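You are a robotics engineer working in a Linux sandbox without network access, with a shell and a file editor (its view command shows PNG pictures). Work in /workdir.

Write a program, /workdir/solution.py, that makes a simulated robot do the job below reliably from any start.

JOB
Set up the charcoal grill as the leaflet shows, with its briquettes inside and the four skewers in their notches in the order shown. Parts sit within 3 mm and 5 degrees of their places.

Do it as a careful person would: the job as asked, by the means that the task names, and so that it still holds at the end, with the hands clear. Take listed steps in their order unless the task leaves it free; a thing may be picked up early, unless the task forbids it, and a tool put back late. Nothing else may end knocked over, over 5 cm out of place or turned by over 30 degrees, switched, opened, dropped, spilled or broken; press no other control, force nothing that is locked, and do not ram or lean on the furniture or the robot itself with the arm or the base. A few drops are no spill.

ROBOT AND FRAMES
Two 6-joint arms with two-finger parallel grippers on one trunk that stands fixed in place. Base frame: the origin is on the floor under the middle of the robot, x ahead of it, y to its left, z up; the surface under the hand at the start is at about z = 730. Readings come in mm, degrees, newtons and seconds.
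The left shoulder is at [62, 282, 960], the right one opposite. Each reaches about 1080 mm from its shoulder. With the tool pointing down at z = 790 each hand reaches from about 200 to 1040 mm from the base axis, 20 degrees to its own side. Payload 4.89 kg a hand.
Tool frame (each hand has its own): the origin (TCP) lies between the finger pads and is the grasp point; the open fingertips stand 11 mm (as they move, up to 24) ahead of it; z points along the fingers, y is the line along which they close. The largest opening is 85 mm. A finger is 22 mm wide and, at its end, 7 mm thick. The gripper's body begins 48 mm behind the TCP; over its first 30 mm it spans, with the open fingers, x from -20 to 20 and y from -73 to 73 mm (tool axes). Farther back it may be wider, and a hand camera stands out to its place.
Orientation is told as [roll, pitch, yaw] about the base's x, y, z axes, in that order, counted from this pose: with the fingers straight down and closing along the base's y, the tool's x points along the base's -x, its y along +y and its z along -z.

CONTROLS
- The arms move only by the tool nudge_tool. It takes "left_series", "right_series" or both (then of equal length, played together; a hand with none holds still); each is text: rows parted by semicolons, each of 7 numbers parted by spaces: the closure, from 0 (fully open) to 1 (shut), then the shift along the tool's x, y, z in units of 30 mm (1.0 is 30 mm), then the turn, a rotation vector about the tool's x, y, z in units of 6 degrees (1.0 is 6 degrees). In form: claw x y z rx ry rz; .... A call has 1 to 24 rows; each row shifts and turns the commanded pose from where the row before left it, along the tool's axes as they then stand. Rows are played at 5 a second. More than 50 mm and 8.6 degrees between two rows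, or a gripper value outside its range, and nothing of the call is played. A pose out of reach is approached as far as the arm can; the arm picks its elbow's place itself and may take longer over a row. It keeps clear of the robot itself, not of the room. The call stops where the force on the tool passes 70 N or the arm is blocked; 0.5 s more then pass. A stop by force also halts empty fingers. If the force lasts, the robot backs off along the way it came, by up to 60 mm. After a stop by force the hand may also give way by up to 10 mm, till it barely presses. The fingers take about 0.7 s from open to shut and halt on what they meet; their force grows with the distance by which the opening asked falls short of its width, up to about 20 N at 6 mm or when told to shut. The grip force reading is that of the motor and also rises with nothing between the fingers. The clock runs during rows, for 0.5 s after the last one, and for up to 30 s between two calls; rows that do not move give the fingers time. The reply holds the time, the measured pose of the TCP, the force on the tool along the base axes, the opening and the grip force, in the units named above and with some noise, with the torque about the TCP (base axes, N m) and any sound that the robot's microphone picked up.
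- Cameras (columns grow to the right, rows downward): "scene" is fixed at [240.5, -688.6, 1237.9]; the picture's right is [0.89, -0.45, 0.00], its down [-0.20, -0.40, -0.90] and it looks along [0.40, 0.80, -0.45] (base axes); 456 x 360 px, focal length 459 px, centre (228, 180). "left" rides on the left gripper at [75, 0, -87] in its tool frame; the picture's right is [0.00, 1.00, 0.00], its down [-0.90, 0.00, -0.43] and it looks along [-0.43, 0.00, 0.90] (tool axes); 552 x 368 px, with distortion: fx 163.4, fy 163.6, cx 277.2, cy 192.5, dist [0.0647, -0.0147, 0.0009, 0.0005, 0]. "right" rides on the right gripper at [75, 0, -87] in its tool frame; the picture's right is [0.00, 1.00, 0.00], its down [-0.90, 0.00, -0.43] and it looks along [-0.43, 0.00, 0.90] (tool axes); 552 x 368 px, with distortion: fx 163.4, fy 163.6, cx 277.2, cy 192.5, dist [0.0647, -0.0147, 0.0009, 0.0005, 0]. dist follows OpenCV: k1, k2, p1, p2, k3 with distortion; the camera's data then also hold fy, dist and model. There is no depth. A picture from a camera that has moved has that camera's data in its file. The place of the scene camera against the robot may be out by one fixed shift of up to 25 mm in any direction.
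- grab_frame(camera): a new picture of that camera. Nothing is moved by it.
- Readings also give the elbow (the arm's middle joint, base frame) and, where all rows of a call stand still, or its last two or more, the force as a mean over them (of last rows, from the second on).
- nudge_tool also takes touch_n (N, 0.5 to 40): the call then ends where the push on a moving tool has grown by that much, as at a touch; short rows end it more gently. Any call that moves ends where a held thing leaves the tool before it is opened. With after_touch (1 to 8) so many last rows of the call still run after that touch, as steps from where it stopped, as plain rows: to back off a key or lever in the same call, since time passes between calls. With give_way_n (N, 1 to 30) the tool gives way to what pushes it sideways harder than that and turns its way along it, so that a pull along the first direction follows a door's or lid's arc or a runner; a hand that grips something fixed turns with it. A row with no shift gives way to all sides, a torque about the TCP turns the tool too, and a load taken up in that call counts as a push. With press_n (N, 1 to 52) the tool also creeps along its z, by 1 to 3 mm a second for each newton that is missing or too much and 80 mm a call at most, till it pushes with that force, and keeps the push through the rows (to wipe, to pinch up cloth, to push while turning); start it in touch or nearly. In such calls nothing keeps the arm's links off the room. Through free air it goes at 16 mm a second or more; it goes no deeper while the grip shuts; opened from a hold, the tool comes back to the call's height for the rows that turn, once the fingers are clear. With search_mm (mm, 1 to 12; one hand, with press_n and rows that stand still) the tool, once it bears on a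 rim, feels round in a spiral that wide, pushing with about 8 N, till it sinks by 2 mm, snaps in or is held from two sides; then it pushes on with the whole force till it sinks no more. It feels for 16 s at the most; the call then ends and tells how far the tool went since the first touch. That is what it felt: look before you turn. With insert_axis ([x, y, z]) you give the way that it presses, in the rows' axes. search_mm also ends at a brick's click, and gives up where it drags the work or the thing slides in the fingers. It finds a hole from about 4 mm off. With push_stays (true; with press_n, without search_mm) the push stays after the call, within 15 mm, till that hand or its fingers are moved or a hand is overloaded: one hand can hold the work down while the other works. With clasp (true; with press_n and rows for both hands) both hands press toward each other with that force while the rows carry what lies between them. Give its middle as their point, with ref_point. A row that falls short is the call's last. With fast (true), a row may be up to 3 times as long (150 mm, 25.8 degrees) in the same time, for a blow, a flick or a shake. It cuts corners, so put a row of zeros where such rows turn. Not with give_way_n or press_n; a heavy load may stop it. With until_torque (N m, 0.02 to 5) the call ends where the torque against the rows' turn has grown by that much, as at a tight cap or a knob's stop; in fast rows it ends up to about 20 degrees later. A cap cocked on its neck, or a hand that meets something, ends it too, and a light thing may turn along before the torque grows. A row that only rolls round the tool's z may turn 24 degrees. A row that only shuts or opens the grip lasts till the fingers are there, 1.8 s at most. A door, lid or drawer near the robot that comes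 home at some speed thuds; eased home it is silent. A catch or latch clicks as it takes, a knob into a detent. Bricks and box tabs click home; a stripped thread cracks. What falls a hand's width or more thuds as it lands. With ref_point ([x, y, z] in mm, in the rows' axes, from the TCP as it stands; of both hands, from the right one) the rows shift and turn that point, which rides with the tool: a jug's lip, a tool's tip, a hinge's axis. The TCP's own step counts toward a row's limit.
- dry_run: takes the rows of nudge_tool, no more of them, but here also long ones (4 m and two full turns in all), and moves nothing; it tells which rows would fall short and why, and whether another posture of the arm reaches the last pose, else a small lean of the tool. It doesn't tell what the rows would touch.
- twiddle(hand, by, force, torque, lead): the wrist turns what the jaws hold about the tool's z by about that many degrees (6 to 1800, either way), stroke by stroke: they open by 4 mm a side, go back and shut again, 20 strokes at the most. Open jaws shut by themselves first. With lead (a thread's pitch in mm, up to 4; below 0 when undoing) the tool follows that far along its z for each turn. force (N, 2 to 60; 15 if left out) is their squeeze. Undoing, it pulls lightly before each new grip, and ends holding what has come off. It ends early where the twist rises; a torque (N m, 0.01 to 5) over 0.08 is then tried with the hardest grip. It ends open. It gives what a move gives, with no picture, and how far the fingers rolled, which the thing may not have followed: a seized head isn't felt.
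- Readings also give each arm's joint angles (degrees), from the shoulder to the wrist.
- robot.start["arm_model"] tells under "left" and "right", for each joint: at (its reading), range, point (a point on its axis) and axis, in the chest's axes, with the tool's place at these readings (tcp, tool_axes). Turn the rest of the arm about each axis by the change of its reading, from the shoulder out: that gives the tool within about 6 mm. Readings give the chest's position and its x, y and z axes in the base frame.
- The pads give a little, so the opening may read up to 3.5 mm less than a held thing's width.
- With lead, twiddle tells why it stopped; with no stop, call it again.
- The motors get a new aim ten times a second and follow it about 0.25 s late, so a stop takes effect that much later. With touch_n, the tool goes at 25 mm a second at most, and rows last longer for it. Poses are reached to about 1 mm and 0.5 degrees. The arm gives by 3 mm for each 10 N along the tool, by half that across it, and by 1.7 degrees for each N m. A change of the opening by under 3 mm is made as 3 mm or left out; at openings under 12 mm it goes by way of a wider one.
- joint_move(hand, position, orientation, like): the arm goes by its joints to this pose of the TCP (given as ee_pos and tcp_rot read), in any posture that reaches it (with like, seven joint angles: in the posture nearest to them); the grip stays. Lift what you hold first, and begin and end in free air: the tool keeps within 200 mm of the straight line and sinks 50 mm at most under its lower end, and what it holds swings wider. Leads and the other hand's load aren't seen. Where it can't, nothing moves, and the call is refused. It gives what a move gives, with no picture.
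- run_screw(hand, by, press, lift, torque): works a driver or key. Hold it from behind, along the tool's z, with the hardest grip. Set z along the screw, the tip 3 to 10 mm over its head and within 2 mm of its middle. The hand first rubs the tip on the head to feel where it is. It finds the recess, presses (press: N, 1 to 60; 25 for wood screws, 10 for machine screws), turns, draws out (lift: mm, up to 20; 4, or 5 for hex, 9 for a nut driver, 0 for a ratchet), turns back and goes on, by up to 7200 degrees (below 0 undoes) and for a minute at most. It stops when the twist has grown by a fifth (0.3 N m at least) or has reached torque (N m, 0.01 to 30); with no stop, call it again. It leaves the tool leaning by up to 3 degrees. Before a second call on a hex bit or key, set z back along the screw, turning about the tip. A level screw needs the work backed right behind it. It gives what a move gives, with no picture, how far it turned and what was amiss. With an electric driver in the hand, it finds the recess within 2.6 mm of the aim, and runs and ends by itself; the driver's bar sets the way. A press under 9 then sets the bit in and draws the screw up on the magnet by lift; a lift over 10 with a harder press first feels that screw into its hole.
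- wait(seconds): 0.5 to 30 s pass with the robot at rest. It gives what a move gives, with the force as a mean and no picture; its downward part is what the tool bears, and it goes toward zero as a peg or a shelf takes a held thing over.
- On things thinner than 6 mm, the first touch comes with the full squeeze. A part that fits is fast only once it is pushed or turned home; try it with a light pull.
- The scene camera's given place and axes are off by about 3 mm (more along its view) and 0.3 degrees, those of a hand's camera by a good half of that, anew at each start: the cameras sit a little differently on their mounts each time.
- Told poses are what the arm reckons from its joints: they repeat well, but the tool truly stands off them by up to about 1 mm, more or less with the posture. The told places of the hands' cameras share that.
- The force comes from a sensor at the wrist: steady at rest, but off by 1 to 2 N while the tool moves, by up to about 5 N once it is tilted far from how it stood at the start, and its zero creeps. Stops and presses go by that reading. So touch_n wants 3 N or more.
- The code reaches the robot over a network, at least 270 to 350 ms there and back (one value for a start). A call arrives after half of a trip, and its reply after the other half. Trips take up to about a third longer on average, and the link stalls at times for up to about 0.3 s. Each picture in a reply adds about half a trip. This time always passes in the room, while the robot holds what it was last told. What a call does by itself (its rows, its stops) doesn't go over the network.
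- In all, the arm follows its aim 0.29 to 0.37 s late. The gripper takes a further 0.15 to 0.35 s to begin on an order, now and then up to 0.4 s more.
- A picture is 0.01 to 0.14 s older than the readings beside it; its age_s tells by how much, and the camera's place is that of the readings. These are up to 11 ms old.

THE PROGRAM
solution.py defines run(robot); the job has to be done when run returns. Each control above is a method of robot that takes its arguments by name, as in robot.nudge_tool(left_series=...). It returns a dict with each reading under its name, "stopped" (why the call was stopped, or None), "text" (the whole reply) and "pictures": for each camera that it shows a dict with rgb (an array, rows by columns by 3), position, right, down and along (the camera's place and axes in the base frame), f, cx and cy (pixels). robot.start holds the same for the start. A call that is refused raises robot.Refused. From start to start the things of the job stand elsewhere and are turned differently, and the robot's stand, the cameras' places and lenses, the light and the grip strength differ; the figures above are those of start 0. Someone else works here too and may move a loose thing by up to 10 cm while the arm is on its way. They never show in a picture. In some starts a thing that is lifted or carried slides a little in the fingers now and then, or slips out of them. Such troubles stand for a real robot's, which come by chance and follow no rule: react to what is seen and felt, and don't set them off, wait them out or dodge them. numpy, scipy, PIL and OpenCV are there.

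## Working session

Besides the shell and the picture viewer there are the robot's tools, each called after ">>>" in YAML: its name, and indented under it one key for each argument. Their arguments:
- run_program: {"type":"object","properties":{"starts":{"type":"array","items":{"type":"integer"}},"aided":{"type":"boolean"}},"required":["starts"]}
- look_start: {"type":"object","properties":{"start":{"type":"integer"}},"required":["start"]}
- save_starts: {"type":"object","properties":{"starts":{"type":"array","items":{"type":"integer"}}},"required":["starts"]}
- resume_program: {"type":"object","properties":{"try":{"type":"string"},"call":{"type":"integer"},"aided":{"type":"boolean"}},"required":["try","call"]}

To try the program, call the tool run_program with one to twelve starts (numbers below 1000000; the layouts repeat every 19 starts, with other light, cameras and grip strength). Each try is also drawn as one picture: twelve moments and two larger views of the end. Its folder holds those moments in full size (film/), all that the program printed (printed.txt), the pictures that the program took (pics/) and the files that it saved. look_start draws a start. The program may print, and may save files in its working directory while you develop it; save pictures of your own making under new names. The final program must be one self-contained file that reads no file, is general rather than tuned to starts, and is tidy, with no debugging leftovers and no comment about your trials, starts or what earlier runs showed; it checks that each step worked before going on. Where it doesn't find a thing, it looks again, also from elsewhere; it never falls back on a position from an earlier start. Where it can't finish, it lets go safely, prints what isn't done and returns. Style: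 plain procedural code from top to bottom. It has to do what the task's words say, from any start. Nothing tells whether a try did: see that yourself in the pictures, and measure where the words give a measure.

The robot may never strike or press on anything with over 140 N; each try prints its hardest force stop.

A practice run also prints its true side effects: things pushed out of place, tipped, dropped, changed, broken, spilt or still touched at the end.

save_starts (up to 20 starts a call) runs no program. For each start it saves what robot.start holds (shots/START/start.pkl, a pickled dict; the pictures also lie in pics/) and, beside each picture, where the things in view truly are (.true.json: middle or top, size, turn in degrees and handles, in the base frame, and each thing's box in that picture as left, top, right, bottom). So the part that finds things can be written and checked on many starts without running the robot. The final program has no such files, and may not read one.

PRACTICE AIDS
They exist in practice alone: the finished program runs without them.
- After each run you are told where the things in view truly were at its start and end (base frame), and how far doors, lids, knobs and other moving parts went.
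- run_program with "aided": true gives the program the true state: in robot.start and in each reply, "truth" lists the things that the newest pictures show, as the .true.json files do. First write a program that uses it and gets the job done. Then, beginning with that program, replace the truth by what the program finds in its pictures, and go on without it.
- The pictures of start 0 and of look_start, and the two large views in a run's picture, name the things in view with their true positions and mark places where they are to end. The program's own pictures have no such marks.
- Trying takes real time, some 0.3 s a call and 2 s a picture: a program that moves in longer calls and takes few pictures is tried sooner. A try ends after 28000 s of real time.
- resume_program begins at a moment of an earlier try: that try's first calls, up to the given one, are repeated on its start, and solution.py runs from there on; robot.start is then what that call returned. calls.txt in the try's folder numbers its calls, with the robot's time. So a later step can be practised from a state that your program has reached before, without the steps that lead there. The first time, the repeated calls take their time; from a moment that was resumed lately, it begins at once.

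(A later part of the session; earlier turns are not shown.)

```bash
cd /workdir && ls && wc -l src/*.py && cat src/a_head.py src/b_parts.py
```

```text
base11.pkl
base11b.pkl
build.sh
core.py
dev
env.sh
fit0.py
geo.py
grip.pkl
lib0.py
m_base.py
m_grip.py
mont.py
pics
runs
shots
solution.py
src
src_v10
src_v8
src_v9
start0
t.py
t2.py
t3.py
t4.py
tmp
up.py
  134 src/a_head.py
  114 src/b_parts.py
   76 src/c_camera.py
  137 src/d_fit.py
  141 src/e_search.py
  106 src/e_tumble.py
  198 src/f_motion.py
   71 src/g_task.py
  136 src/g_update.py
  160 src/h_plan.py
  211 src/i_act.py
 1484 total
"""Sets up the charcoal grill as its leaflet shows.

Lengths are in mm and angles in degrees. Poses are 4 x 4 matrices. A hand's frame has its origin at the TCP, z pointing
from the fingertips to the wrist and y along the closing line. A part's frame lies in the middle of its underside.
"""
from functools import cache
from itertools import product

import cv2
import numpy as np
from scipy.spatial import ConvexHull
from scipy.spatial.transform import Rotation

TABLE = 730.0
TABLE_DEPTH, TABLE_WIDTH = 714.0, 968.0
SIDE = {'left': 1, 'right': -1}
FULL_OPENING = 85.0

state = {}


class Trouble(Exception):
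    """Something that keeps the job from being finished."""


class Slipped(Exception):
    """The held part has left the fingers."""


# ---------------------------------------------------------------- poses and convex solids

def pose(x=0.0, y=0.0, z=0.0, yaw=0.0, pitch=0.0, roll=0.0):
    result = np.eye(4)
    result[:3, :3] = Rotation.from_euler('xyz', [roll, pitch, yaw], degrees=True).as_matrix()
    result[:3, 3] = x, y, z
    return result


def nudged(frame, change):
    """The frame shifted by change[:3] and turned by the rotation vector change[3:], both in its own axes."""
    step = np.eye(4)
    step[:3, :3] = cv2.Rodrigues(np.radians(np.asarray(change[3:], float)))[0]
    step[:3, 3] = change[:3]
    return frame @ step


def change_between(first, second):
    step = inverse(first) @ second
    return np.r_[step[:3, 3], Rotation.from_matrix(step[:3, :3]).as_rotvec(degrees=True)]


def inverse(frame):
    return np.linalg.inv(frame)


def carried(frame, points):
    return np.asarray(points, float) @ frame[:3, :3].T + frame[:3, 3]


def raised(frame, height):
    return pose(z=height) @ frame


def yaw_of(frame):
    return np.degrees(np.arctan2(frame[1, 0], frame[0, 0]))


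def tilt_of(frame):
    return np.degrees(np.arccos(np.clip(frame[2, 2], -1, 1)))


def unit(vectors):
    return vectors / np.maximum(np.linalg.norm(vectors, axis=-1, keepdims=True), 1e-9)


def solid(corners, shade=0):
    """The convex hull of the corners, with its face planes and its edges as (corner, corner, face, face).

    The shade is 1 if it always shows brighter than what lies round it, and -1 if darker.
    """
    corners = np.asarray(corners, float)
    hull = ConvexHull(corners)
    same = (hull.equations[:, :3] @ hull.equations[:, :3].T > 0.99999).argmax(1)
    kept, face = np.unique(same, return_inverse=True)
    edges = [(*np.delete(hull.simplices[i], j), face[i], face[n])
             for i, neighbours in enumerate(hull.neighbors) for j, n in enumerate(neighbours)
             if n > i and face[n] != face[i]]
    return {'corners': corners, 'planes': hull.equations[kept], 'edges': np.array(edges), 'shade': shade}


def slab(x0, x1, y0, y1, z):
    return [[x, y, z] for x in (x0, x1) for y in (y0, y1)]


def ring(x, y, radius, z, sides=12):
    return [[x + radius * np.cos(a), y + radius * np.sin(a), z] for a in np.arange(sides) * 2 * np.pi / sides]


def box(x0, x1, y0, y1, z0, z1):
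    return solid(slab(x0, x1, y0, y1, z0) + slab(x0, x1, y0, y1, z1))


def mirrored(solids, x=False, y=False):
    signs = [[a, b, 1] for a in ((1, -1) if x else (1,)) for b in ((1, -1) if y else (1,))]
    return [solid(each['corners'] * sign, each['shade']) for each in solids for sign in signs]


def placed(frame, solids):
    back = inverse(frame)
    return [dict(each, corners=carried(frame, each['corners']), planes=each['planes'] @ back) for each in solids]


def first_hit(solids, origin, directions):
    """How far each ray, given by a unit vector, goes before it enters one of the solids."""
    nearest = np.full(len(directions), np.inf)
    for each in solids:
        planes, towards = each['planes'], unit(each['corners'] - origin)
        middle = unit(towards.sum(0))
        cone = (towards @ middle).min()
        near = np.flatnonzero(directions @ middle >= (cone if cone > 0 else -1))
        slope = directions[near] @ planes[:, :3].T
        reach = -(planes[:, :3] @ origin + planes[:, 3]) / np.where(slope == 0, 1e-12, slope)
        enter = np.where(slope < 0, reach, -np.inf).max(1)
        leave = np.where(slope >= 0, reach, np.inf).min(1)
        nearest[near] = np.minimum(nearest[near], np.where((enter < leave) & (enter > 0), enter, np.inf))
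    return nearest


def clearance(balls, solids):
    """The least gap between the balls, given as rows of (x, y, z, radius), and the solids."""
    gaps = [((balls[:, :3] @ each['planes'][:, :3].T + each['planes'][:, 3]).max(1) - balls[:, 3]).min()
            for each in solids]
    return min(gaps, default=np.inf)


# ---------------------------------------------------------------- the things on the table

def kind(solids, colour, spread, alike=((0, 0),), lying=((0, 0),), turns=(0, 180), rolls=(0,)):
    """A model. Its colour is (brightness, red over green, green over blue), as logarithms against the table's.

    alike: the (pitch, roll) that leave its looks unchanged; lying: those in which it can lie, the best first;
    turns: the yaws in which it may sit in its place; rolls: those that don't matter, though they change its looks.
    """
    corners = np.vstack([each['corners'] for each in solids])
    middle = (corners.min(0) + corners.max(0)) / 2
    attitudes = [pose(0, 0, 0, 0, *angles) @ pose(*-middle) for angles in lying]
    return {'solids': solids, 'corners': corners, 'hull': solid(corners), 'middle': middle, 'colour': np.array(colour),
            'spread': np.array(spread), 'holes': [each for each in solids if each['shade'] < 0],
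            'turns': [pose(yaw=turn) for turn in turns], 'rolls': [pose(roll=roll) for roll in rolls],
            'symmetries': [pose(*middle, yaw, *angles) @ pose(*-middle) for yaw in (0, 180) for angles in alike],
            'rests': [raised(each, TABLE - carried(each, corners)[:, 2].min()) for each in attitudes]}


def base_solids():
    def cheek(x0, x1, y0, y1, top):
        return solid(slab(x0, x1, y0, y1, 20) + slab(x0, x1, y0, y1, 87.5) + slab(*top, 90.3))

    post = [box(92.8, 108.66, 42.64, 58.53, 20, 90.3),
            solid(ring(100.1, 50, 4, 90.3) + ring(100.1, 50, 4, 102.1) + ring(100.1, 50, 2.83, 103.2)),
            cheek(85.2, 92.8, 55.67, 58.53, (85.2, 92.8, 57.15, 58.53)),
            cheek(85.2, 92.8, 41.65, 44.5, (85.2, 92.8, 41.65, 43.03)),
            cheek(105.8, 108.66, 35.2, 42.64, (107.28, 108.66, 35.2, 42.64)),
            cheek(91.64, 94.5, 35.2, 42.64, (91.64, 93.02, 35.2, 42.64))]
    return ([box(-118, 118, -68, 68, 14, 20)] + mirrored(post, x=True, y=True)
            + mirrored([box(-70, 70, 39.3, 41.3, 20, 24.6)], y=True)
            + mirrored([box(81.5, 83.5, -28, 28, 20, 24.6)], x=True)
            + mirrored([solid(ring(100, 51, 10, 0, 8) + ring(100, 51, 10, 14, 8))], x=True, y=True))


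def pan_solids():
    rim = [(-1.1, 16.9), (-0.6, 17.9), (0.6, 17.9), (1.1, 16.9), (0, 15.8)]
    return ([solid(slab(-75.5, 75.5, -33.5, 33.5, 1.9) + slab(-75, 75, -33, 33, 0), 1)]
            + mirrored([solid([[x, 37 + y, z] for x in (-75, 75) for y, z in rim], 1)], y=True)
            + mirrored([solid([[79 + x, y, z] for y in (-33, 33) for x, z in rim], 1)], x=True))


def grate_solids():
    return (mirrored([box(-79.3, 79.3, 30.7, 37.1, 6.5, 14.9)], y=True)
            + [box(x - 1.35, x + 1.35, -30.7, 30.7, 6.5, 19.9) for x in np.arange(-2.5, 3) * 31.3]
            + [box(-78, 78, y - 1.75, y + 1.75, 6.5, 10.2) for y in (-18, 0, 18)]
            + mirrored([box(67.5, 72.5, 28, 33, 0, 6.5)], x=True, y=True))


def briquette_solids():
    return [solid([[x, y, 11.7 + z] for x, z, _ in ring(0, 0, 13.5, 0, 6) for y in (-28, 28)])]


def rail_solids():
    teeth = [(x - 18.9, x + 18.9, x - 14.1, x + 14.1) for x in (-44, 0, 44)]
    teeth += [(69.2, 85.8, 74, 81.1), (-85.8, -69.2, -81.1, -74)]
    return ([box(-93.1, 93.1, -6.9, 6.9, 0, 5.8)]
            + mirrored([solid(ring(100, 0, 9.8, 0, 16) + ring(100, 0, 9.8, 5.8, 16))], x=True)
            + mirrored([solid(ring(100, 0, 5, 5.7) + ring(100, 0, 5, 5.85), -1)], x=True)
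            + [solid(slab(a, b, -1.9, 1.9, 5.8) + slab(c, d, -1.9, 1.9, 18)) for a, b, c, d in teeth])


def skewer_solids(pieces, pitch, along, across, high, roll=0):
    """A stick along x, its point towards +x, with its food as it hangs. The frame lies on the stick's axis."""
    stick = solid([[x, y, z] for y, z, _ in ring(0, 0, 2, 0, 10) for x in (-85, 78)] + [[85, 0, 0]])
    ball = np.array([[np.sin(a), y, z] for a in np.radians(np.arange(-78, 79, 26))
                     for y, z, _ in ring(0, 0, np.cos(a), 0, 14)])
    piece = carried(pose(roll=roll), ball * [along, across, high])
    return [stick] + [solid(piece + [(i - (pieces - 1) / 2) * pitch, 0, 0]) for i in range(pieces)]


def rack_solids():
    return [box(-110, 110, -58, 58, 0, 8)] + mirrored([box(-110, 110, 6, 34, 8, 17.5), box(-110, 110, 46, 58, 8, 17.5)], y=True)


def tray_solids():
    teeth = [(x - 31, x + 31, x - 21, x + 21) for x in (-62, 0, 62)] + [(93, 111, 103, 111), (-111, -93, -111, -103)]
    side = [box(-111, 111, 56, 64, 6, 25)] + [solid(slab(a, b, 56, 64, 25) + slab(c, d, 56, 64, 37)) for a, b, c, d in teeth]
    return [box(-111, 111, -64, 64, 0, 6)] + mirrored(side, y=True)


DARK, METAL = ((-1.05, 0.01, -0.02), (0.6, 0.1, 0.1)), ((0, 0, -0.02), (9, 0.08, 0.08))
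CLAY, PAPER = ((-0.7, 0.52, 0.32), (0.9, 0.1, 0.13)), ((0.35, 0.02, 0.05), (0.3, 0.08, 0.08))
WALL = {'alike': [(0, 0), (0, 180)], 'lying': [(0, 0), (90, 0), (0, 90)]}
SKEWER = {'alike': [(0, roll) for roll in range(0, 360, 2)], 'turns': (0,)}
OBLONG = dict(SKEWER, rolls=range(0, 180, 30))
KINDS = {
    'base': kind(base_solids(), *DARK),
    'pan': kind(pan_solids(), *METAL, lying=[(0, 0), (0, 180)]),
    'grate': kind(grate_solids(), *DARK, lying=[(0, 0), (0, 180)]),
    'briquette': kind(briquette_solids(), (-1.2, 0.01, 0), (0.55, 0.1, 0.1),
                      alike=[(pitch, 0) for pitch in range(0, 360, 60)], lying=[(0, 0), (0, 90)]),
    'short wall': kind([box(-41.5, 41.5, -5, 5, 0, 70)], *CLAY, **WALL),
    'long wall': kind([box(-91.5, 91.5, -5, 5, 0, 70)], *CLAY, **WALL),
    'rail': kind(rail_solids(), *METAL, lying=[(0, 0), (0, 123), (0, 90)]),
    'tomato': kind(skewer_solids(3, 25.7, 12.9, 14.6, 14.6), (-0.5, 0.95, 0.47), (0.7, 0.28, 0.3), **SKEWER),
    'shallot': kind(skewer_solids(3, 26, 12.8, 12.6, 12.4), (-0.3, 0.5, -0.18), (0.7, 0.15, 0.18), **SKEWER),
    'garlic': kind(skewer_solids(5, 15, 7.2, 12.5, 7.2, 55), (0.2, 0.1, 0.14), (0.55, 0.06, 0.09), **OBLONG),
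    'pepper': kind(skewer_solids(6, 12.4, 5.8, 16.8, 5.8, 23), (-0.5, -0.35, 0.8), (0.7, 0.2, 0.3), **OBLONG),
    'rack': kind(rack_solids(), (-0.8, 0.28, 0.3), (0.8, 0.1, 0.14)),
    'tray': kind(tray_solids(), (-0.4, 0.2, 0.4), (0.7, 0.07, 0.16)),
    'leaflet foot': kind([solid(slab(0, 20, -210, 210, 1) + slab(20, 21, -210, 210, 35))], *PAPER),
    'leaflet': kind([solid(slab(0, 200, -210, 210, 0) + slab(147, 155, -210, 210, 267))], *PAPER),
}
WALL_SLOTS = [('short wall', pose(-60, -40, 8)), ('short wall', pose(60, -40, 8)),
              ('long wall', pose(0, 0, 8)), ('long wall', pose(0, 40, 8))]
KINDS['full rack'] = kind(rack_solids() + [placed(slot, KINDS[name]['solids'])[0] for name, slot in WALL_SLOTS],
                          (-0.7, 0.42, 0.31), (0.9, 0.18, 0.13))
SKEWERS = ('tomato', 'shallot', 'garlic', 'pepper')
HOLDER = {'short wall': 'rack', 'long wall': 'rack', **{name: 'tray' for name in SKEWERS}}
HEIGHT_IN = {'rack': 8.0, 'tray': 28.0, None: 0.0}
COUNTS = {'leaflet foot': 1, 'base': 1, **{name: 1 for name in SKEWERS}, 'tray': 1, 'full rack': 1,
          'grate': 1, 'briquette': 5, 'pan': 1, 'rail': 2}
```

```bash
cd /workdir && cat src/g_task.py src/g_update.py
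```

```text
# ---------------------------------------------------------------- learning the room

def measure_table():
    """Calibrates both cameras and finds the table's front edge and the wall at its left."""
    views = []
    for hand in SIDE:
        first = state['robot'].start['pictures'][hand]
        x, y, z = state['aim'][hand][:3, 3]
        own = [make_view(hand, first, state['aim'][hand], width(hand))]
        move(hand, pose(500, y, max(z, 1020)))
        own.append(look(hand))
        state['mount'][hand], found = calibrate_camera(own)
        state['white'][hand] = np.mean([view['table'][1:] for view in own], 0)
        if found < 0.7:
            raise Trouble('the %s camera does not show its fingers' % hand)
        views += [dict(view, camera=view['where'] @ state['mount'][hand]) for view in own]
    xs, ys = np.arange(200, 760, CELL), np.arange(-200, 900, CELL)
    edges = plan_view(views, (200, 760, -200, 900), TABLE, KINDS['pan'])[..., 0]
    front = farthest_line(xs, np.percentile(edges[ys < 500], 25, axis=0))
    left = farthest_line(ys, np.percentile(-edges[:, xs > front + 20], 30, axis=1) * (ys > 450))
    state['table'] = front, front + TABLE_DEPTH, left - TABLE_WIDTH, left


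def farthest_line(positions, strengths):
    if strengths.max() < 0.15:
        raise Trouble('the edges of the table do not show')
    last = np.flatnonzero(strengths > 0.6 * strengths.max())[-1]
    return positions[np.argmax(strengths * (np.abs(positions - positions[last]) < 10))]


def survey(shift=0.0):
    """Pictures of the whole table."""
    front, _, _, left = state['table']
    views = []
    for hand, lanes in (('right', (left - 790, left - 590)), ('left', (left - 400, left - 195))):
        take_turn(hand)
        for lane, order in zip(lanes, (1, -1)):
            for x, pitch in [(130, 0), (280, 0), (415, -15)][::order]:
                views.append(look_from(hand, pose(front + x - shift, lane - shift, 920, pitch=pitch)))
    return views


def whole_table():
    front, _, right, left = state['table']
    return front + 15, front + 620, right + 20, left - 20


def find_everything():
    wanted = [name for name, count in COUNTS.items() for _ in range(count)]
    for shift in (0, 60):
        views = survey(shift)
        for name in list(wanted):
            frame = find(name, views, whole_table(), state['things'])
            if frame is not None:
                wanted.remove(name)
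                members = {'full rack': [('rack', np.eye(4))] + WALL_SLOTS, 'leaflet foot': [('leaflet', np.eye(4))]}
                state['things'] += [{'name': member, 'pose': frame @ offset, 'rest': usual_rest(member), 'place': None,
                                     'fallen': False, 'misses': 0, 'tries': 0}
                                    for member, offset in members.get(name, [(name, np.eye(4))])]
        if not wanted:
            return
    raise Trouble('not found: ' + ', '.join(wanted))


def the(name):
    return next(thing for thing in state['things'] if thing['name'] == name)


def others_than(*left_out):
    return [thing for thing in state['things'] if not any(thing is each for each in left_out)]


# ---------------------------------------------------------------- keeping track of the things

def levelled(thing):
    """The thing's pose, at the height and in the attitude in which it rests."""
    return pose(*thing['pose'][:2, 3], 0, yaw_of(thing['pose'] @ inverse(thing['rest']))) @ thing['rest']


def settle(thing, frame, anew=False):
    """Notes a thing's new pose, and with the base's that of all parts in it. Anew: its height and attitude have changed."""
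    thing['pose'] = frame
    if anew:
        thing['rest'] = pose(*-frame[:2, 3]) @ frame
    for each in state['things']:
        if each['place'] is not None and thing['name'] == 'base':
            each['pose'] = frame @ each['place']


def sight(thing, view):
    """Brings a thing's pose up to date from a view; False if it doesn't show where it was."""
    frame, edges, colour = judge(thing['name'], levelled(thing), [view], others_than(thing), (6, 6, 0.7, 0.3, 0.3, 4))
    shows = edges > 0.5 and colour > 0.15
    if shows:
        settle(thing, frame)
    return shows


def sight_base(views, slack=(4, 4, 0.7, 0.3, 0.3, 2)):
    """Like sight, for the base together with the walls and rails that it carries."""
    base = the('base')
    fitted = [thing for thing in state['things'] if thing['place'] is not None and top_of(thing) > TABLE + 85]
    frame, edges = fit('base', levelled(base), views, slack, solids_of(neighbours(others_than(base, *fitted), base['pose'])),
                       fittings=solids_of(dict(thing, pose=thing['place']) for thing in fitted))
    if edges > 0.45:
        settle(base, frame)
    return edges > 0.45


def look_round(hand, centre):
    """Pictures of a place on the table from four sides."""
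    set_opening(hand, 0)
    heading = posture(hand, pose(*centre, 900))[0]
    return [look_from(hand, raised(travel_pose(pose(*centre, 0, heading + turn) @ pose(-20, pitch=-15), 0), 30))
            for turn in (-135, -45, 45, 135)]


def resting(name, frame):
    """The pose nearest to this one in which a part lies still on the table or in its holder."""
    corners, middle = KINDS[name]['corners'], middle_of(name, frame)
    pairs = [(frame @ each, pose(*middle[:2], 0, yaw_of(frame @ each @ inverse(rest))) @ rest)
             for each in KINDS[name]['symmetries'] for rest in [usual_rest(name), *KINDS[name]['rests']]]
    return min(pairs, key=lambda pair: np.linalg.norm(carried(pair[0], corners) - carried(pair[1], corners), axis=1).max())[1]


def free_places(name):
    taken = [thing['place'] for thing in state['things'] if thing['name'] == name and thing['place'] is not None]
    return [place @ turn for place in PLACES[name][0] for turn in KINDS[name]['turns']
            if all(np.linalg.norm((other - place)[:3, 3]) > 10 for other in taken)]


def locate(thing, views, centre):
    """Notes where a part is: as it was, in a place in the base, at rest, or anyhow. Tells how well it shows there."""
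    name, others, base = thing['name'], others_than(thing), the('base')['pose']
    trust, thing['place'] = 0.3 if thing['place'] is not None else 0.1, None
    guesses = []
    for guess, _ in hunt(name, views, centre, others):
        guess = most_alike(name, guess, thing['pose'])
        if len(guesses) < 6 and all(np.abs(change_between(other, guess)).max() > 6 for other in guesses):
            guesses.append(guess)
    trials = [(guess, (4, 4, 4, 4, 4, 4), 0, None) for guess in guesses]
    trials += [(most_alike(name, resting(name, guess), thing['pose']), (5, 5, 1, 0.3, 0.3, 4), 0.1, None) for guess in guesses[:3]]
    trials += [(base @ place, (1.5, 1.5, 0.5, 0.3, 0.3, 1), trust, place) for place in free_places(name)]
    results = [(*judge(name, guess, views, others, slack), bonus, place) for guess, slack, bonus, place in trials]
    frame, edges, colour, _, thing['place'] = max(results, key=lambda each: each[1] + 0.3 * each[2] + each[3])
    settle(thing, frame, anew=True)
    return edges + 0.3 * colour


def relocate(thing, views):
    """Looks for the base or a holder, which stay level, near where it was."""
    name, (x, y) = thing['name'], thing['pose'][:2, 3]
    apart = [each for each in others_than(thing) if each['place'] is None and HOLDER.get(each['name']) != name]
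    frame = find(name, views, (x - 130, x + 130, y - 130, y + 130), apart)
    if frame is not None:
        settle(thing, most_alike(name, frame, thing['pose']))
    return frame is not None


def shows(thing, views):
    """Whether a thing shows about where it was; a loose one is brought up to date."""
    if thing['name'] == 'base':
        return sight_base(views, (12, 12, 0.7, 0.3, 0.3, 6))
    slack = (10, 10, 0.7, 0.3, 0.3, 6) if thing['place'] is None else (2, 2, 0.7, 0.3, 0.3, 2)
    frame, edges, colour = judge(thing['name'], levelled(thing) if thing['place'] is None else thing['pose'], views, others_than(thing), slack)
    if edges > 0.55 and thing['place'] is None:
        settle(thing, frame)
    return edges > 0.55


def search_table(thing):
    """Where on the whole table a thing may be."""
    views = survey()
    for rest in [usual_rest(thing['name']), *KINDS[thing['name']]['rests']]:
        frame = find(thing['name'], views, whole_table(), others_than(thing), rest)
        if frame is not None:
            return frame
    raise Trouble('the %s is lost' % thing['name'])


def take_stock(hand, thing):
    """Looks round a thing that isn't where it should be, and brings it and its neighbours up to date."""
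    for attempt in range(4):
        centre = middle_of(thing['name'], thing['pose'])[:2]
        take_turn(hand)
        views = look_round(hand, centre)
        near = neighbours(others_than(thing, the('leaflet')), pose(*centre), 200)
        for each in near:
            if each['name'] not in PLACES and not shows(each, views):
                relocate(each, views)
        doubted = [each for each in near if each['name'] in PLACES and not shows(each, views)]
        if thing['name'] not in PLACES:
            if shows(thing, views) or relocate(thing, views):
                return
            merit = 0
        else:
            merit = locate(thing, views, centre)
        for each in doubted:
            if not shows(each, views) and (each['place'] is None or each['name'] not in ('pan', 'grate')):
                locate(each, views, middle_of(each['name'], each['pose'])[:2])
        if merit > 0.7 and np.linalg.norm(middle_of(thing['name'], thing['pose'])[:2] - centre) < 80 or merit > 0.55 and attempt:
            return
        if merit < 0.55 and attempt:
            thing['place'] = None
            settle(thing, search_table(thing), anew=True)
```

```bash
cd /workdir && cat src/h_plan.py
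```

```text
# ---------------------------------------------------------------- planning a grasp

def grasp(frame, across, opening, cost=0, squeeze=0, tips=(0,)):
    """A way to hold a part. The frame's y is the closing line, and the fingertips reach down to its origin.

    across: the part's width there; squeeze: the opening asked; tips: sideways leans that the part follows when it is gripped.
    """
    return {'frame': frame, 'across': across, 'opening': opening, 'cost': cost, 'squeeze': squeeze, 'tips': tips}


def food_grasps(across, squeeze, opening, roll=0, cost=0):
    """A skewer is held by its middle piece, and gently: a full squeeze can break its stick."""
    return [grasp(pose(roll=roll) @ pose(z=depth), across, opening, cost + more, squeeze) for depth, more in ((-7.5, 0), (-5, 2))]


def wall_grasps(half):
    """By its faces from above or from an end, or across its height from a side."""
    tips, stations = (0, -14, 14), (0, 20 - half, half - 20)
    return ([grasp(pose(z=41), 10, 24)] + [grasp(pose(x, 0, 49), 10, 24, 4 + abs(x) / 20, tips=tips) for x in stations]
            + [grasp(pose(end * (half - 24), 0, 35, pitch=90 * end), 10, 24, 3, tips=tips) for end in (1, -1)]
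            + [grasp(pose(x, depth * side, 35, roll=90 * side), 70, 78, 6 - depth + abs(x) / 20)
               for x, side, depth in product(stations, (1, -1), (3.6, -0.5))])


GRASPS = {
    'pan': [grasp(pose(z=7), 76, 85)],
    'grate': [grasp(pose(z=7.5), 74.8, 85), grasp(pose(z=11.8, yaw=90), 34, 50, 3)],
    'briquette': [grasp(pose(z=6.8), 56, 72), grasp(pose(z=3.5, yaw=90), 27, 43, 1)],
    'short wall': wall_grasps(41.5),
    'long wall': wall_grasps(91.5),
    'rail': [grasp(pose(z=8), 3.8, 22, tips=(0, -8, 8, -14, 14))]
            + [grasp(pose(0, -2.9 * side, 2.9, roll=90 * side), 5.8, 18, 2) for side in (1, -1)],
    'tomato': food_grasps(27.5, 22, 42),
    'shallot': food_grasps(23, 17.5, 38),
    'garlic': food_grasps(26, 20.3, 34),
    'pepper': food_grasps(34, 29, 41, roll=23) + food_grasps(34, 29, 46, cost=6),
}
# Each kind's places in the base's frame, how far above them it first comes near its guides, and how far above it may be let go.
PLACES = {
    'pan': ([pose(0, 0, 20)], 4.6, 2.8),
    'grate': ([pose(0, 0, 31.8)], 6.5, 2.8),
    'briquette': ([pose(x * 31.3, 0, 42.2) for x in (-2, 2, -1, 1, 0)], 9.8, 4.2),
    'short wall': ([pose(x, 0, 20, 90) for x in (-100.1, 100.1)], 70.3, 12),
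    'long wall': ([pose(0, y, 20) for y in (-50, 50)], 70.3, 12),
    'rail': ([pose(0, y, 90.3) for y in (-50, 50)], 13.0, 2.8),
    **{name: ([pose(66 - 44 * index, 0, 98.3, -90)], 12.2, 4.5) for index, name in enumerate(SKEWERS)},
}
STEEPEST = 58


def grips(name):
    """The hand's poses on a part: for each grasp both ways round, and with leans about the closing line."""
    for each in GRASPS[name]:
        back = pose(z=finger_reach(each['across']) - 4)
        for turn, lean, tip in product((0, 180), range(-56, 57, 8), each['tips']):
            pinch = each['frame'] @ pose(0, 0, 4 + 11 * abs(np.sin(np.radians(lean))) + abs(tip) / 10, turn, lean)
            yield dict(each, take=pinch @ pose(roll=tip) @ back, hold=pinch @ back, pinch=pinch, cost=each['cost'] + abs(tip) / 4,
                       release=min(each['across'] + 10, each['opening']), load=carried(inverse(pinch @ back), KINDS[name]['corners']))


def room_at(hand, frame, opening, things, load=()):
    """The least room on the way down to a pose."""
    obstacles = room_solids() + solids_of(neighbours(things, frame, 450))
    top = travel_pose(frame, opening, load)[2, 3] - frame[2, 3]
    room = np.inf
    for height in (0, top, *np.arange(12, top, 25)):
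        room = min(room, freedom(hand, drawn_back(frame, height), opening, obstacles))
        if room < 0:
            break
    return room


def ways_to_take(thing):
    """The grips, each with its hand, for which there is room where the thing lies; the easiest first."""
    options = []
    for hand, grip in product(SIDE, grips(thing['name'])):
        pick = thing['pose'] @ grip['take']
        if tilt_of(pick) < STEEPEST:
            _, roll, stretch, _ = posture(hand, pick)
            cost = grip['cost'] + tilt_of(pick) / 16 + stretch / 400 + 0.4 * (hand == state['parked']) + abs(roll) / 300
            options.append(dict(grip, thing=thing, hand=hand, roll=roll, cost=cost))
    for plan in sorted(options, key=lambda option: option['cost']):
        room = room_at(plan['hand'], thing['pose'] @ plan['take'], plan['opening'], others_than(thing) + [thing])
        if room > 0.4:
            yield dict(plan, cost=plan['cost'] + 4 / room, least=plan['cost'])


def plan_transfer(plans, targets):
    """The best of the ways to take a thing, with the one of the targets to which it brings it; None if there is none."""
    best = None
    for plan in plans:
        if best and plan['least'] >= best['cost']:
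            break
        hand, others = plan['hand'], others_than(plan['thing'])
        for index, target in enumerate(targets):
            put = target @ plan['hold']
            cost = plan['cost'] + tilt_of(put) / 16 + index / 200
            if tilt_of(put) > STEEPEST or best and cost >= best['cost']:
                continue
            room = min(room_at(hand, put, opening, others, plan['load']) for opening in (plan['across'], plan['release']))
            cost += abs(posture(hand, put)[1] - plan['roll']) / 200 + 2 / max(room, 0.5)
            if room > 0.5 and (not best or cost < best['cost']):
                best = dict(plan, target=target, cost=cost)
    return best


def free_spots(thing, rest):
    """Poses on the bare table where the thing can be put down to be taken anew, the roomiest first."""
    front, _, right, left = state['table']
    obstacles = solids_of(others_than(thing))
    radius = np.linalg.norm(carried(rest, KINDS[thing['name']]['corners'])[:, :2], axis=1).max()
    spots = []
    for x, y in product(np.arange(front + radius + 40, front + 400, 30), np.arange(right + 200, left - 200, 30)):
        room = min(clearance(np.array([[x, y, TABLE + z, radius]]), obstacles) for z in (3, 16))
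        if room > 15:
            spots.append((np.linalg.norm([x, y] - thing['pose'][:2, 3]) / 10 - min(room, 90), x, y))
    return [pose(x, y, 0, yaw) @ rest for _, x, y in sorted(spots)[:12:3] for yaw in range(0, 360, 45)]


def way_stations(name):
    """The attitudes in which a part may be put down on the table, the best first. A tipped rail falls onto its foot."""
    tipped = [pose(z=TABLE + 6.6, roll=42), pose(z=TABLE + 6.6, roll=-42)] if name == 'rail' else []
    on_other_end = [KINDS[name]['rests'][1] @ pose(yaw=180)] if 'wall' in name else []
    rests = KINDS[name]['rests']
    return [rests[0], *tipped, *on_other_end, *rests[1:]]


def plan_relay(thing, plans):
    """The plan for putting a part down on the bare table, in the best attitude that can be had; None if there is none."""
    for rest in way_stations(thing['name']) if plans else []:
        plan = plan_transfer(plans, free_spots(thing, rest))
        if plan:
            return dict(plan, place=None)
    return None


def gap_between(thing, other):
    surface = carried(thing['pose'] @ pose(*KINDS[thing['name']]['middle']), outlines(thing['name'])[1][::9, 48:].reshape(-1, 3))
    return clearance(np.c_[surface, np.zeros(len(surface))], solids_of([other]))


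def next_move(name):
    """The plan for a loose part of a kind: to its place in the base, else to the bare table, else for a part in its way."""
    base = the('base')['pose']
    loose = [thing for thing in state['things'] if thing['name'] in PLACES and thing['place'] is None]
    wanted = sorted((thing for thing in loose if thing['name'] == name),
                    key=lambda thing: np.linalg.norm(thing['pose'][:2, 3] - base[:2, 3]))
    wanted = [thing for thing in wanted if thing['fallen']] or wanted
    for thing in wanted:
        plan = plan_transfer(ways_to_take(thing), [base @ place for place in free_places(name)])
        if plan:
            return dict(plan, place=inverse(base) @ plan['target'])
    for thing in wanted + sorted(loose, key=lambda other: gap_between(wanted[0], other))[1:5]:
        plan = gap_between(wanted[0], thing) < 90 or thing['name'] == name
        plan = plan and plan_relay(thing, list(ways_to_take(thing)))
        if plan:
            return plan
    raise Trouble('the %s cannot be reached' % name)
```

```bash
cd /workdir && cat src/i_act.py
```

```text
# ---------------------------------------------------------------- taking and placing

HARD_TO_SEE = ('briquette', 'short wall', 'long wall')
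NUDGES = [(0, 0), (0, 0), (1.3, 0), (-1.3, 0), (0, 1.3), (0, -1.3)]


def withdraw(hand, load=()):
    start = state['aim'][hand]
    move(hand, drawn_back(start, 28), 9, still=0)
    above = travel_pose(state['aim'][hand], width(hand), load)
    if above[2, 3] > state['aim'][hand][2, 3]:
        move(hand, above, 25)


def close_on(plan):
    """Shuts the fingers on the thing; True if they hold it. They follow food that turns between them, step by step."""
    hand = plan['hand']
    set_opening(hand, plan['squeeze'])
    while plan['squeeze'] > 8 and width(hand) < plan['squeeze'] + 2.2:
        plan.update(across=width(hand), squeeze=plan['squeeze'] - 3.2)
        set_opening(hand, plan['squeeze'])
    return holding(plan)


def pick_up(plan):
    """Takes the thing and lifts it. False if it wasn't where the plan had it, or didn't come."""
    hand, thing, planned = plan['hand'], plan['thing'], plan['thing']['pose']
    take_turn(hand)
    state['opening'][hand] = plan['opening']
    travel(hand, travel_pose(drawn_back(planned @ plan['take'], 30), plan['opening']))
    above = max(top_of(thing) + 22 - (planned @ plan['pinch'])[2, 3], 25)
    for stage in range(2):
        if not sight(thing, look(hand)):
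            take_stock(hand, thing)
            return False
        if np.abs(change_between(planned, thing['pose'])).max() > 6:
            return False
        hold = thing['pose'] @ plan['take']
        move(hand, drawn_back(hold, above), 25, still=2 - stage)
    if play(hand, [drawn_back(hold, height) for height in np.linspace(above, 0, int(above / 4) + 2)[1:]], touch_n=6) or not close_on(plan):
        set_opening(hand, plan['opening'])
        withdraw(hand)
        take_stock(hand, thing)
        return False
    plan['held'] = plan['taken'] = inverse(plan['hold'])
    plan['origin'], state['held'] = thing['pose'], plan
    withdraw(hand, plan['load'])
    return True


def sight_in_hand(plan, view):
    """Measures how the thing sits in the fingers. True if that is as it was taken."""
    name, own, down = plan['thing']['name'], [dict(view, camera=view['mount'])], -view['where'][2, :3]
    near, near_edges = fit(name, plan['taken'], own, (0.5, 0.2, 0.4, 0.2, 0.3, 0.2), pivot=plan['pinch'])
    far, far_edges = max((fit(name, pose(*sunk * down) @ plan['taken'], own, (5, 0.3, 4, 0.3, 4, 0.3), pivot=plan['pinch'])
                          for sunk in (0, 7, 15, 23)), key=lambda result: result[1])
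    slid = far_edges > max(near_edges + 0.15, 0.5)
    plan['held'] = far if slid and name not in HARD_TO_SEE else near
    plan['thing']['pose'] = view['where'] @ plan['held']
    return not slid


def way_in(name):
    """The legs by which a part goes in, each as (x, y, z, pitch, roll) against its place and whether it stops at a touch.

    A wall dips one end between its guides first, and the pan one corner; that is slid home before the part is levelled.
    """
    entry = PLACES[name][1]
    if name == 'pan':
        return [([(-2.5, -2.5, 14, 1.5, -3), (-2.5, -2.5, 5.6, 1.5, -3)], True), ([(1.4, 1.4, 5.6, 1.5, -3)], False),
                ([(1.2, 1.2, 2.2, 0, 0), (0.4, 0.4, 1.8, 0, 0)], False), ([(0.4, 0.4, -3, 0, 0)], True)]
    steps = [(0, 0, entry + 5, 0, 0), (0, 0, max(entry - 6, 3.5), 0, 0)]
    if 'wall' in name:
        dip = np.degrees(4 / KINDS[name]['corners'][:, 0].max())
        steps = [(-2.2, 0, entry + 9, dip, 0), (-2.2, 0, entry - 0.5, dip, 0), (0.8, 0, entry - 0.5, dip, 0),
                 (0.8, 0, entry - 5, 0, 0), (0, 0, entry - 12, 0, 0)]
    return [(steps + [(0, 0, 3, 0, 0), (0, 0, -3, 0, 0)], True)]


def let_go(plan):
    hand = plan['hand']
    settle(plan['thing'], read_pose(hand) @ plan['held'], anew=True)
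    state['held'] = None
    set_opening(hand, plan['release'])
    withdraw(hand)


def set_down(plan, where):
    """Lowers the held thing until it stands at a pose outside the grill, and lets go."""
    hand, goal = plan['hand'], where @ inverse(plan['held'])
    travel(hand, travel_pose(goal, plan['across'], plan['load']), plan['load'])
    move(hand, raised(goal, -4), 5, still=0, touch_n=6)
    let_go(plan)
    settle(plan['thing'], where, anew=True)
    plan['thing']['fallen'] = tilt_of(where) > 5 or where is plan['origin'] and plan['thing']['fallen']


def put_aside(plan):
    """Puts the held thing back, or on the bare table if it had fallen."""
    aside = plan['thing']['fallen'] and plan_relay(plan['thing'], [plan])
    set_down(plan, aside['target'] if aside else plan['origin'])


def insert(plan):
    """Brings the held thing to its place in the base. Tells whether it is 'in', 'blocked', or the base is 'gone'."""
    hand, thing, base = plan['hand'], plan['thing'], the('base')
    legs, (_, entry, near_enough) = way_in(thing['name']), PLACES[thing['name']]
    first = legs[0][0][0]

    def goal(x, y, z, pitch, roll):
        nudge = pose(*NUDGES[thing['misses'] % len(NUDGES)])
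        return base['pose'] @ plan['place'] @ nudge @ pose(x, y, z, 0, pitch, roll) @ inverse(plan['held'])

    travel(hand, travel_pose(goal(*first), plan['across'], plan['load']), plan['load'])
    for attempt in range(2):
        for stage in range(2):
            view = look(hand)
            sight_in_hand(plan, view)
            if not sight_base([view]) and stage:
                return 'gone'
            start = goal(*first)
            move(hand, raised(start, max(state['aim'][hand][2, 3] - start[2, 3], 0)), still=1)
            if state['aim'][hand][2, 3] > start[2, 3] + 6 and move(hand, start, 6.5, touch_n=6):
                return 'blocked'
        last = np.array(first)
        for steps, gently in legs:
            frames = []
            for step in np.array(steps):
                pace = 4.5 if step[2] >= 3 and last[2] < entry - 5.5 else 1.5
                frames += [goal(*row) for row in np.linspace(last, step, int(np.linalg.norm(step - last) / pace) + 2)[1:]]
                last = step
            if play(hand, frames, still=0, **{'touch_n': 5 + 2 * min(thing['misses'], 3)} if gently else {}):
                break
        if read_pose(hand)[2, 3] - goal(0, 0, 0, 0, 0)[2, 3] < near_enough:
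            let_go(plan)
            return 'in'
        thing['misses'] += 1
        move(hand, raised(state['aim'][hand], start[2, 3] + 4 - state['aim'][hand][2, 3]), 8)
    return 'blocked'


def confirm(plan):
    """Notes the thing as fitted if it shows in its place, and takes stock if not."""
    thing, view = plan['thing'], look(plan['hand'])
    sight_base([view], (3, 3, 0.7, 0.3, 0.3, 2))
    seat = the('base')['pose'] @ plan['place']
    frame, edges, _ = judge(thing['name'], seat, [view], others_than(thing), (4, 4, 2, 2, 2, 4))
    if edges > 0.4 and np.abs(change_between(seat, frame)).max() < 4.8:
        thing.update(place=plan['place'], pose=seat)
    else:
        take_stock(plan['hand'], thing)


def carry_out(plan):
    hand, thing = plan['hand'], plan['thing']
    if not pick_up(plan):
        return
    steady = sight_in_hand(plan, look(hand)) or thing['name'] not in HARD_TO_SEE or thing['tries'] > 5
    if plan['place'] is None:
        set_down(plan, plan['target'])
        if tilt_of(plan['target']) > 5:
            take_stock(hand, thing)
        return
    outcome = insert(plan) if steady else 'slid'
    if outcome == 'in':
        confirm(plan)
        return
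    put_aside(plan)
    if outcome == 'gone' or outcome == 'blocked' and thing['misses'] != 2:
        take_stock(hand, the('base'))


STEPS = ['pan', 'grate', 'briquette', 'short wall', 'long wall', 'rail', *SKEWERS]


def steps_left():
    return [name for name in STEPS if any(thing['name'] == name and thing['place'] is None for thing in state['things'])]


def assemble():
    while steps_left():
        plan = next_move(steps_left()[0])
        thing = plan['thing']
        thing['tries'] += 1
        if thing['tries'] > 14:
            raise Trouble('the %s would not go in' % thing['name'])
        try:
            carry_out(plan)
        except Slipped:
            let_go(plan)
            thing.update(fallen=True, pose=raised(thing['pose'], TABLE - thing['pose'][2, 3]))
            take_stock(plan['hand'], thing)


def run(robot):
    state.update(robot=robot, reply=robot.start, things=[], white={}, parked=None, held=None,
                 opening={hand: FULL_OPENING for hand in SIDE}, mount={hand: CAMERA_MOUNT for hand in SIDE})
    state['aim'] = {hand: read_pose(hand) for hand in SIDE}
    state['told mount'] = {hand: inverse(read_pose(hand)) @ told_camera(robot.start['pictures'][hand]) for hand in SIDE}
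    try:
        measure_table()
        find_everything()
        base = the('base')
        if base['pose'][1, 0] < 0:
            base['pose'] = base['pose'] @ pose(yaw=180)
        assemble()
        take_turn(state['parked'])
    except Trouble as trouble:
        print('Not done:', trouble)
```

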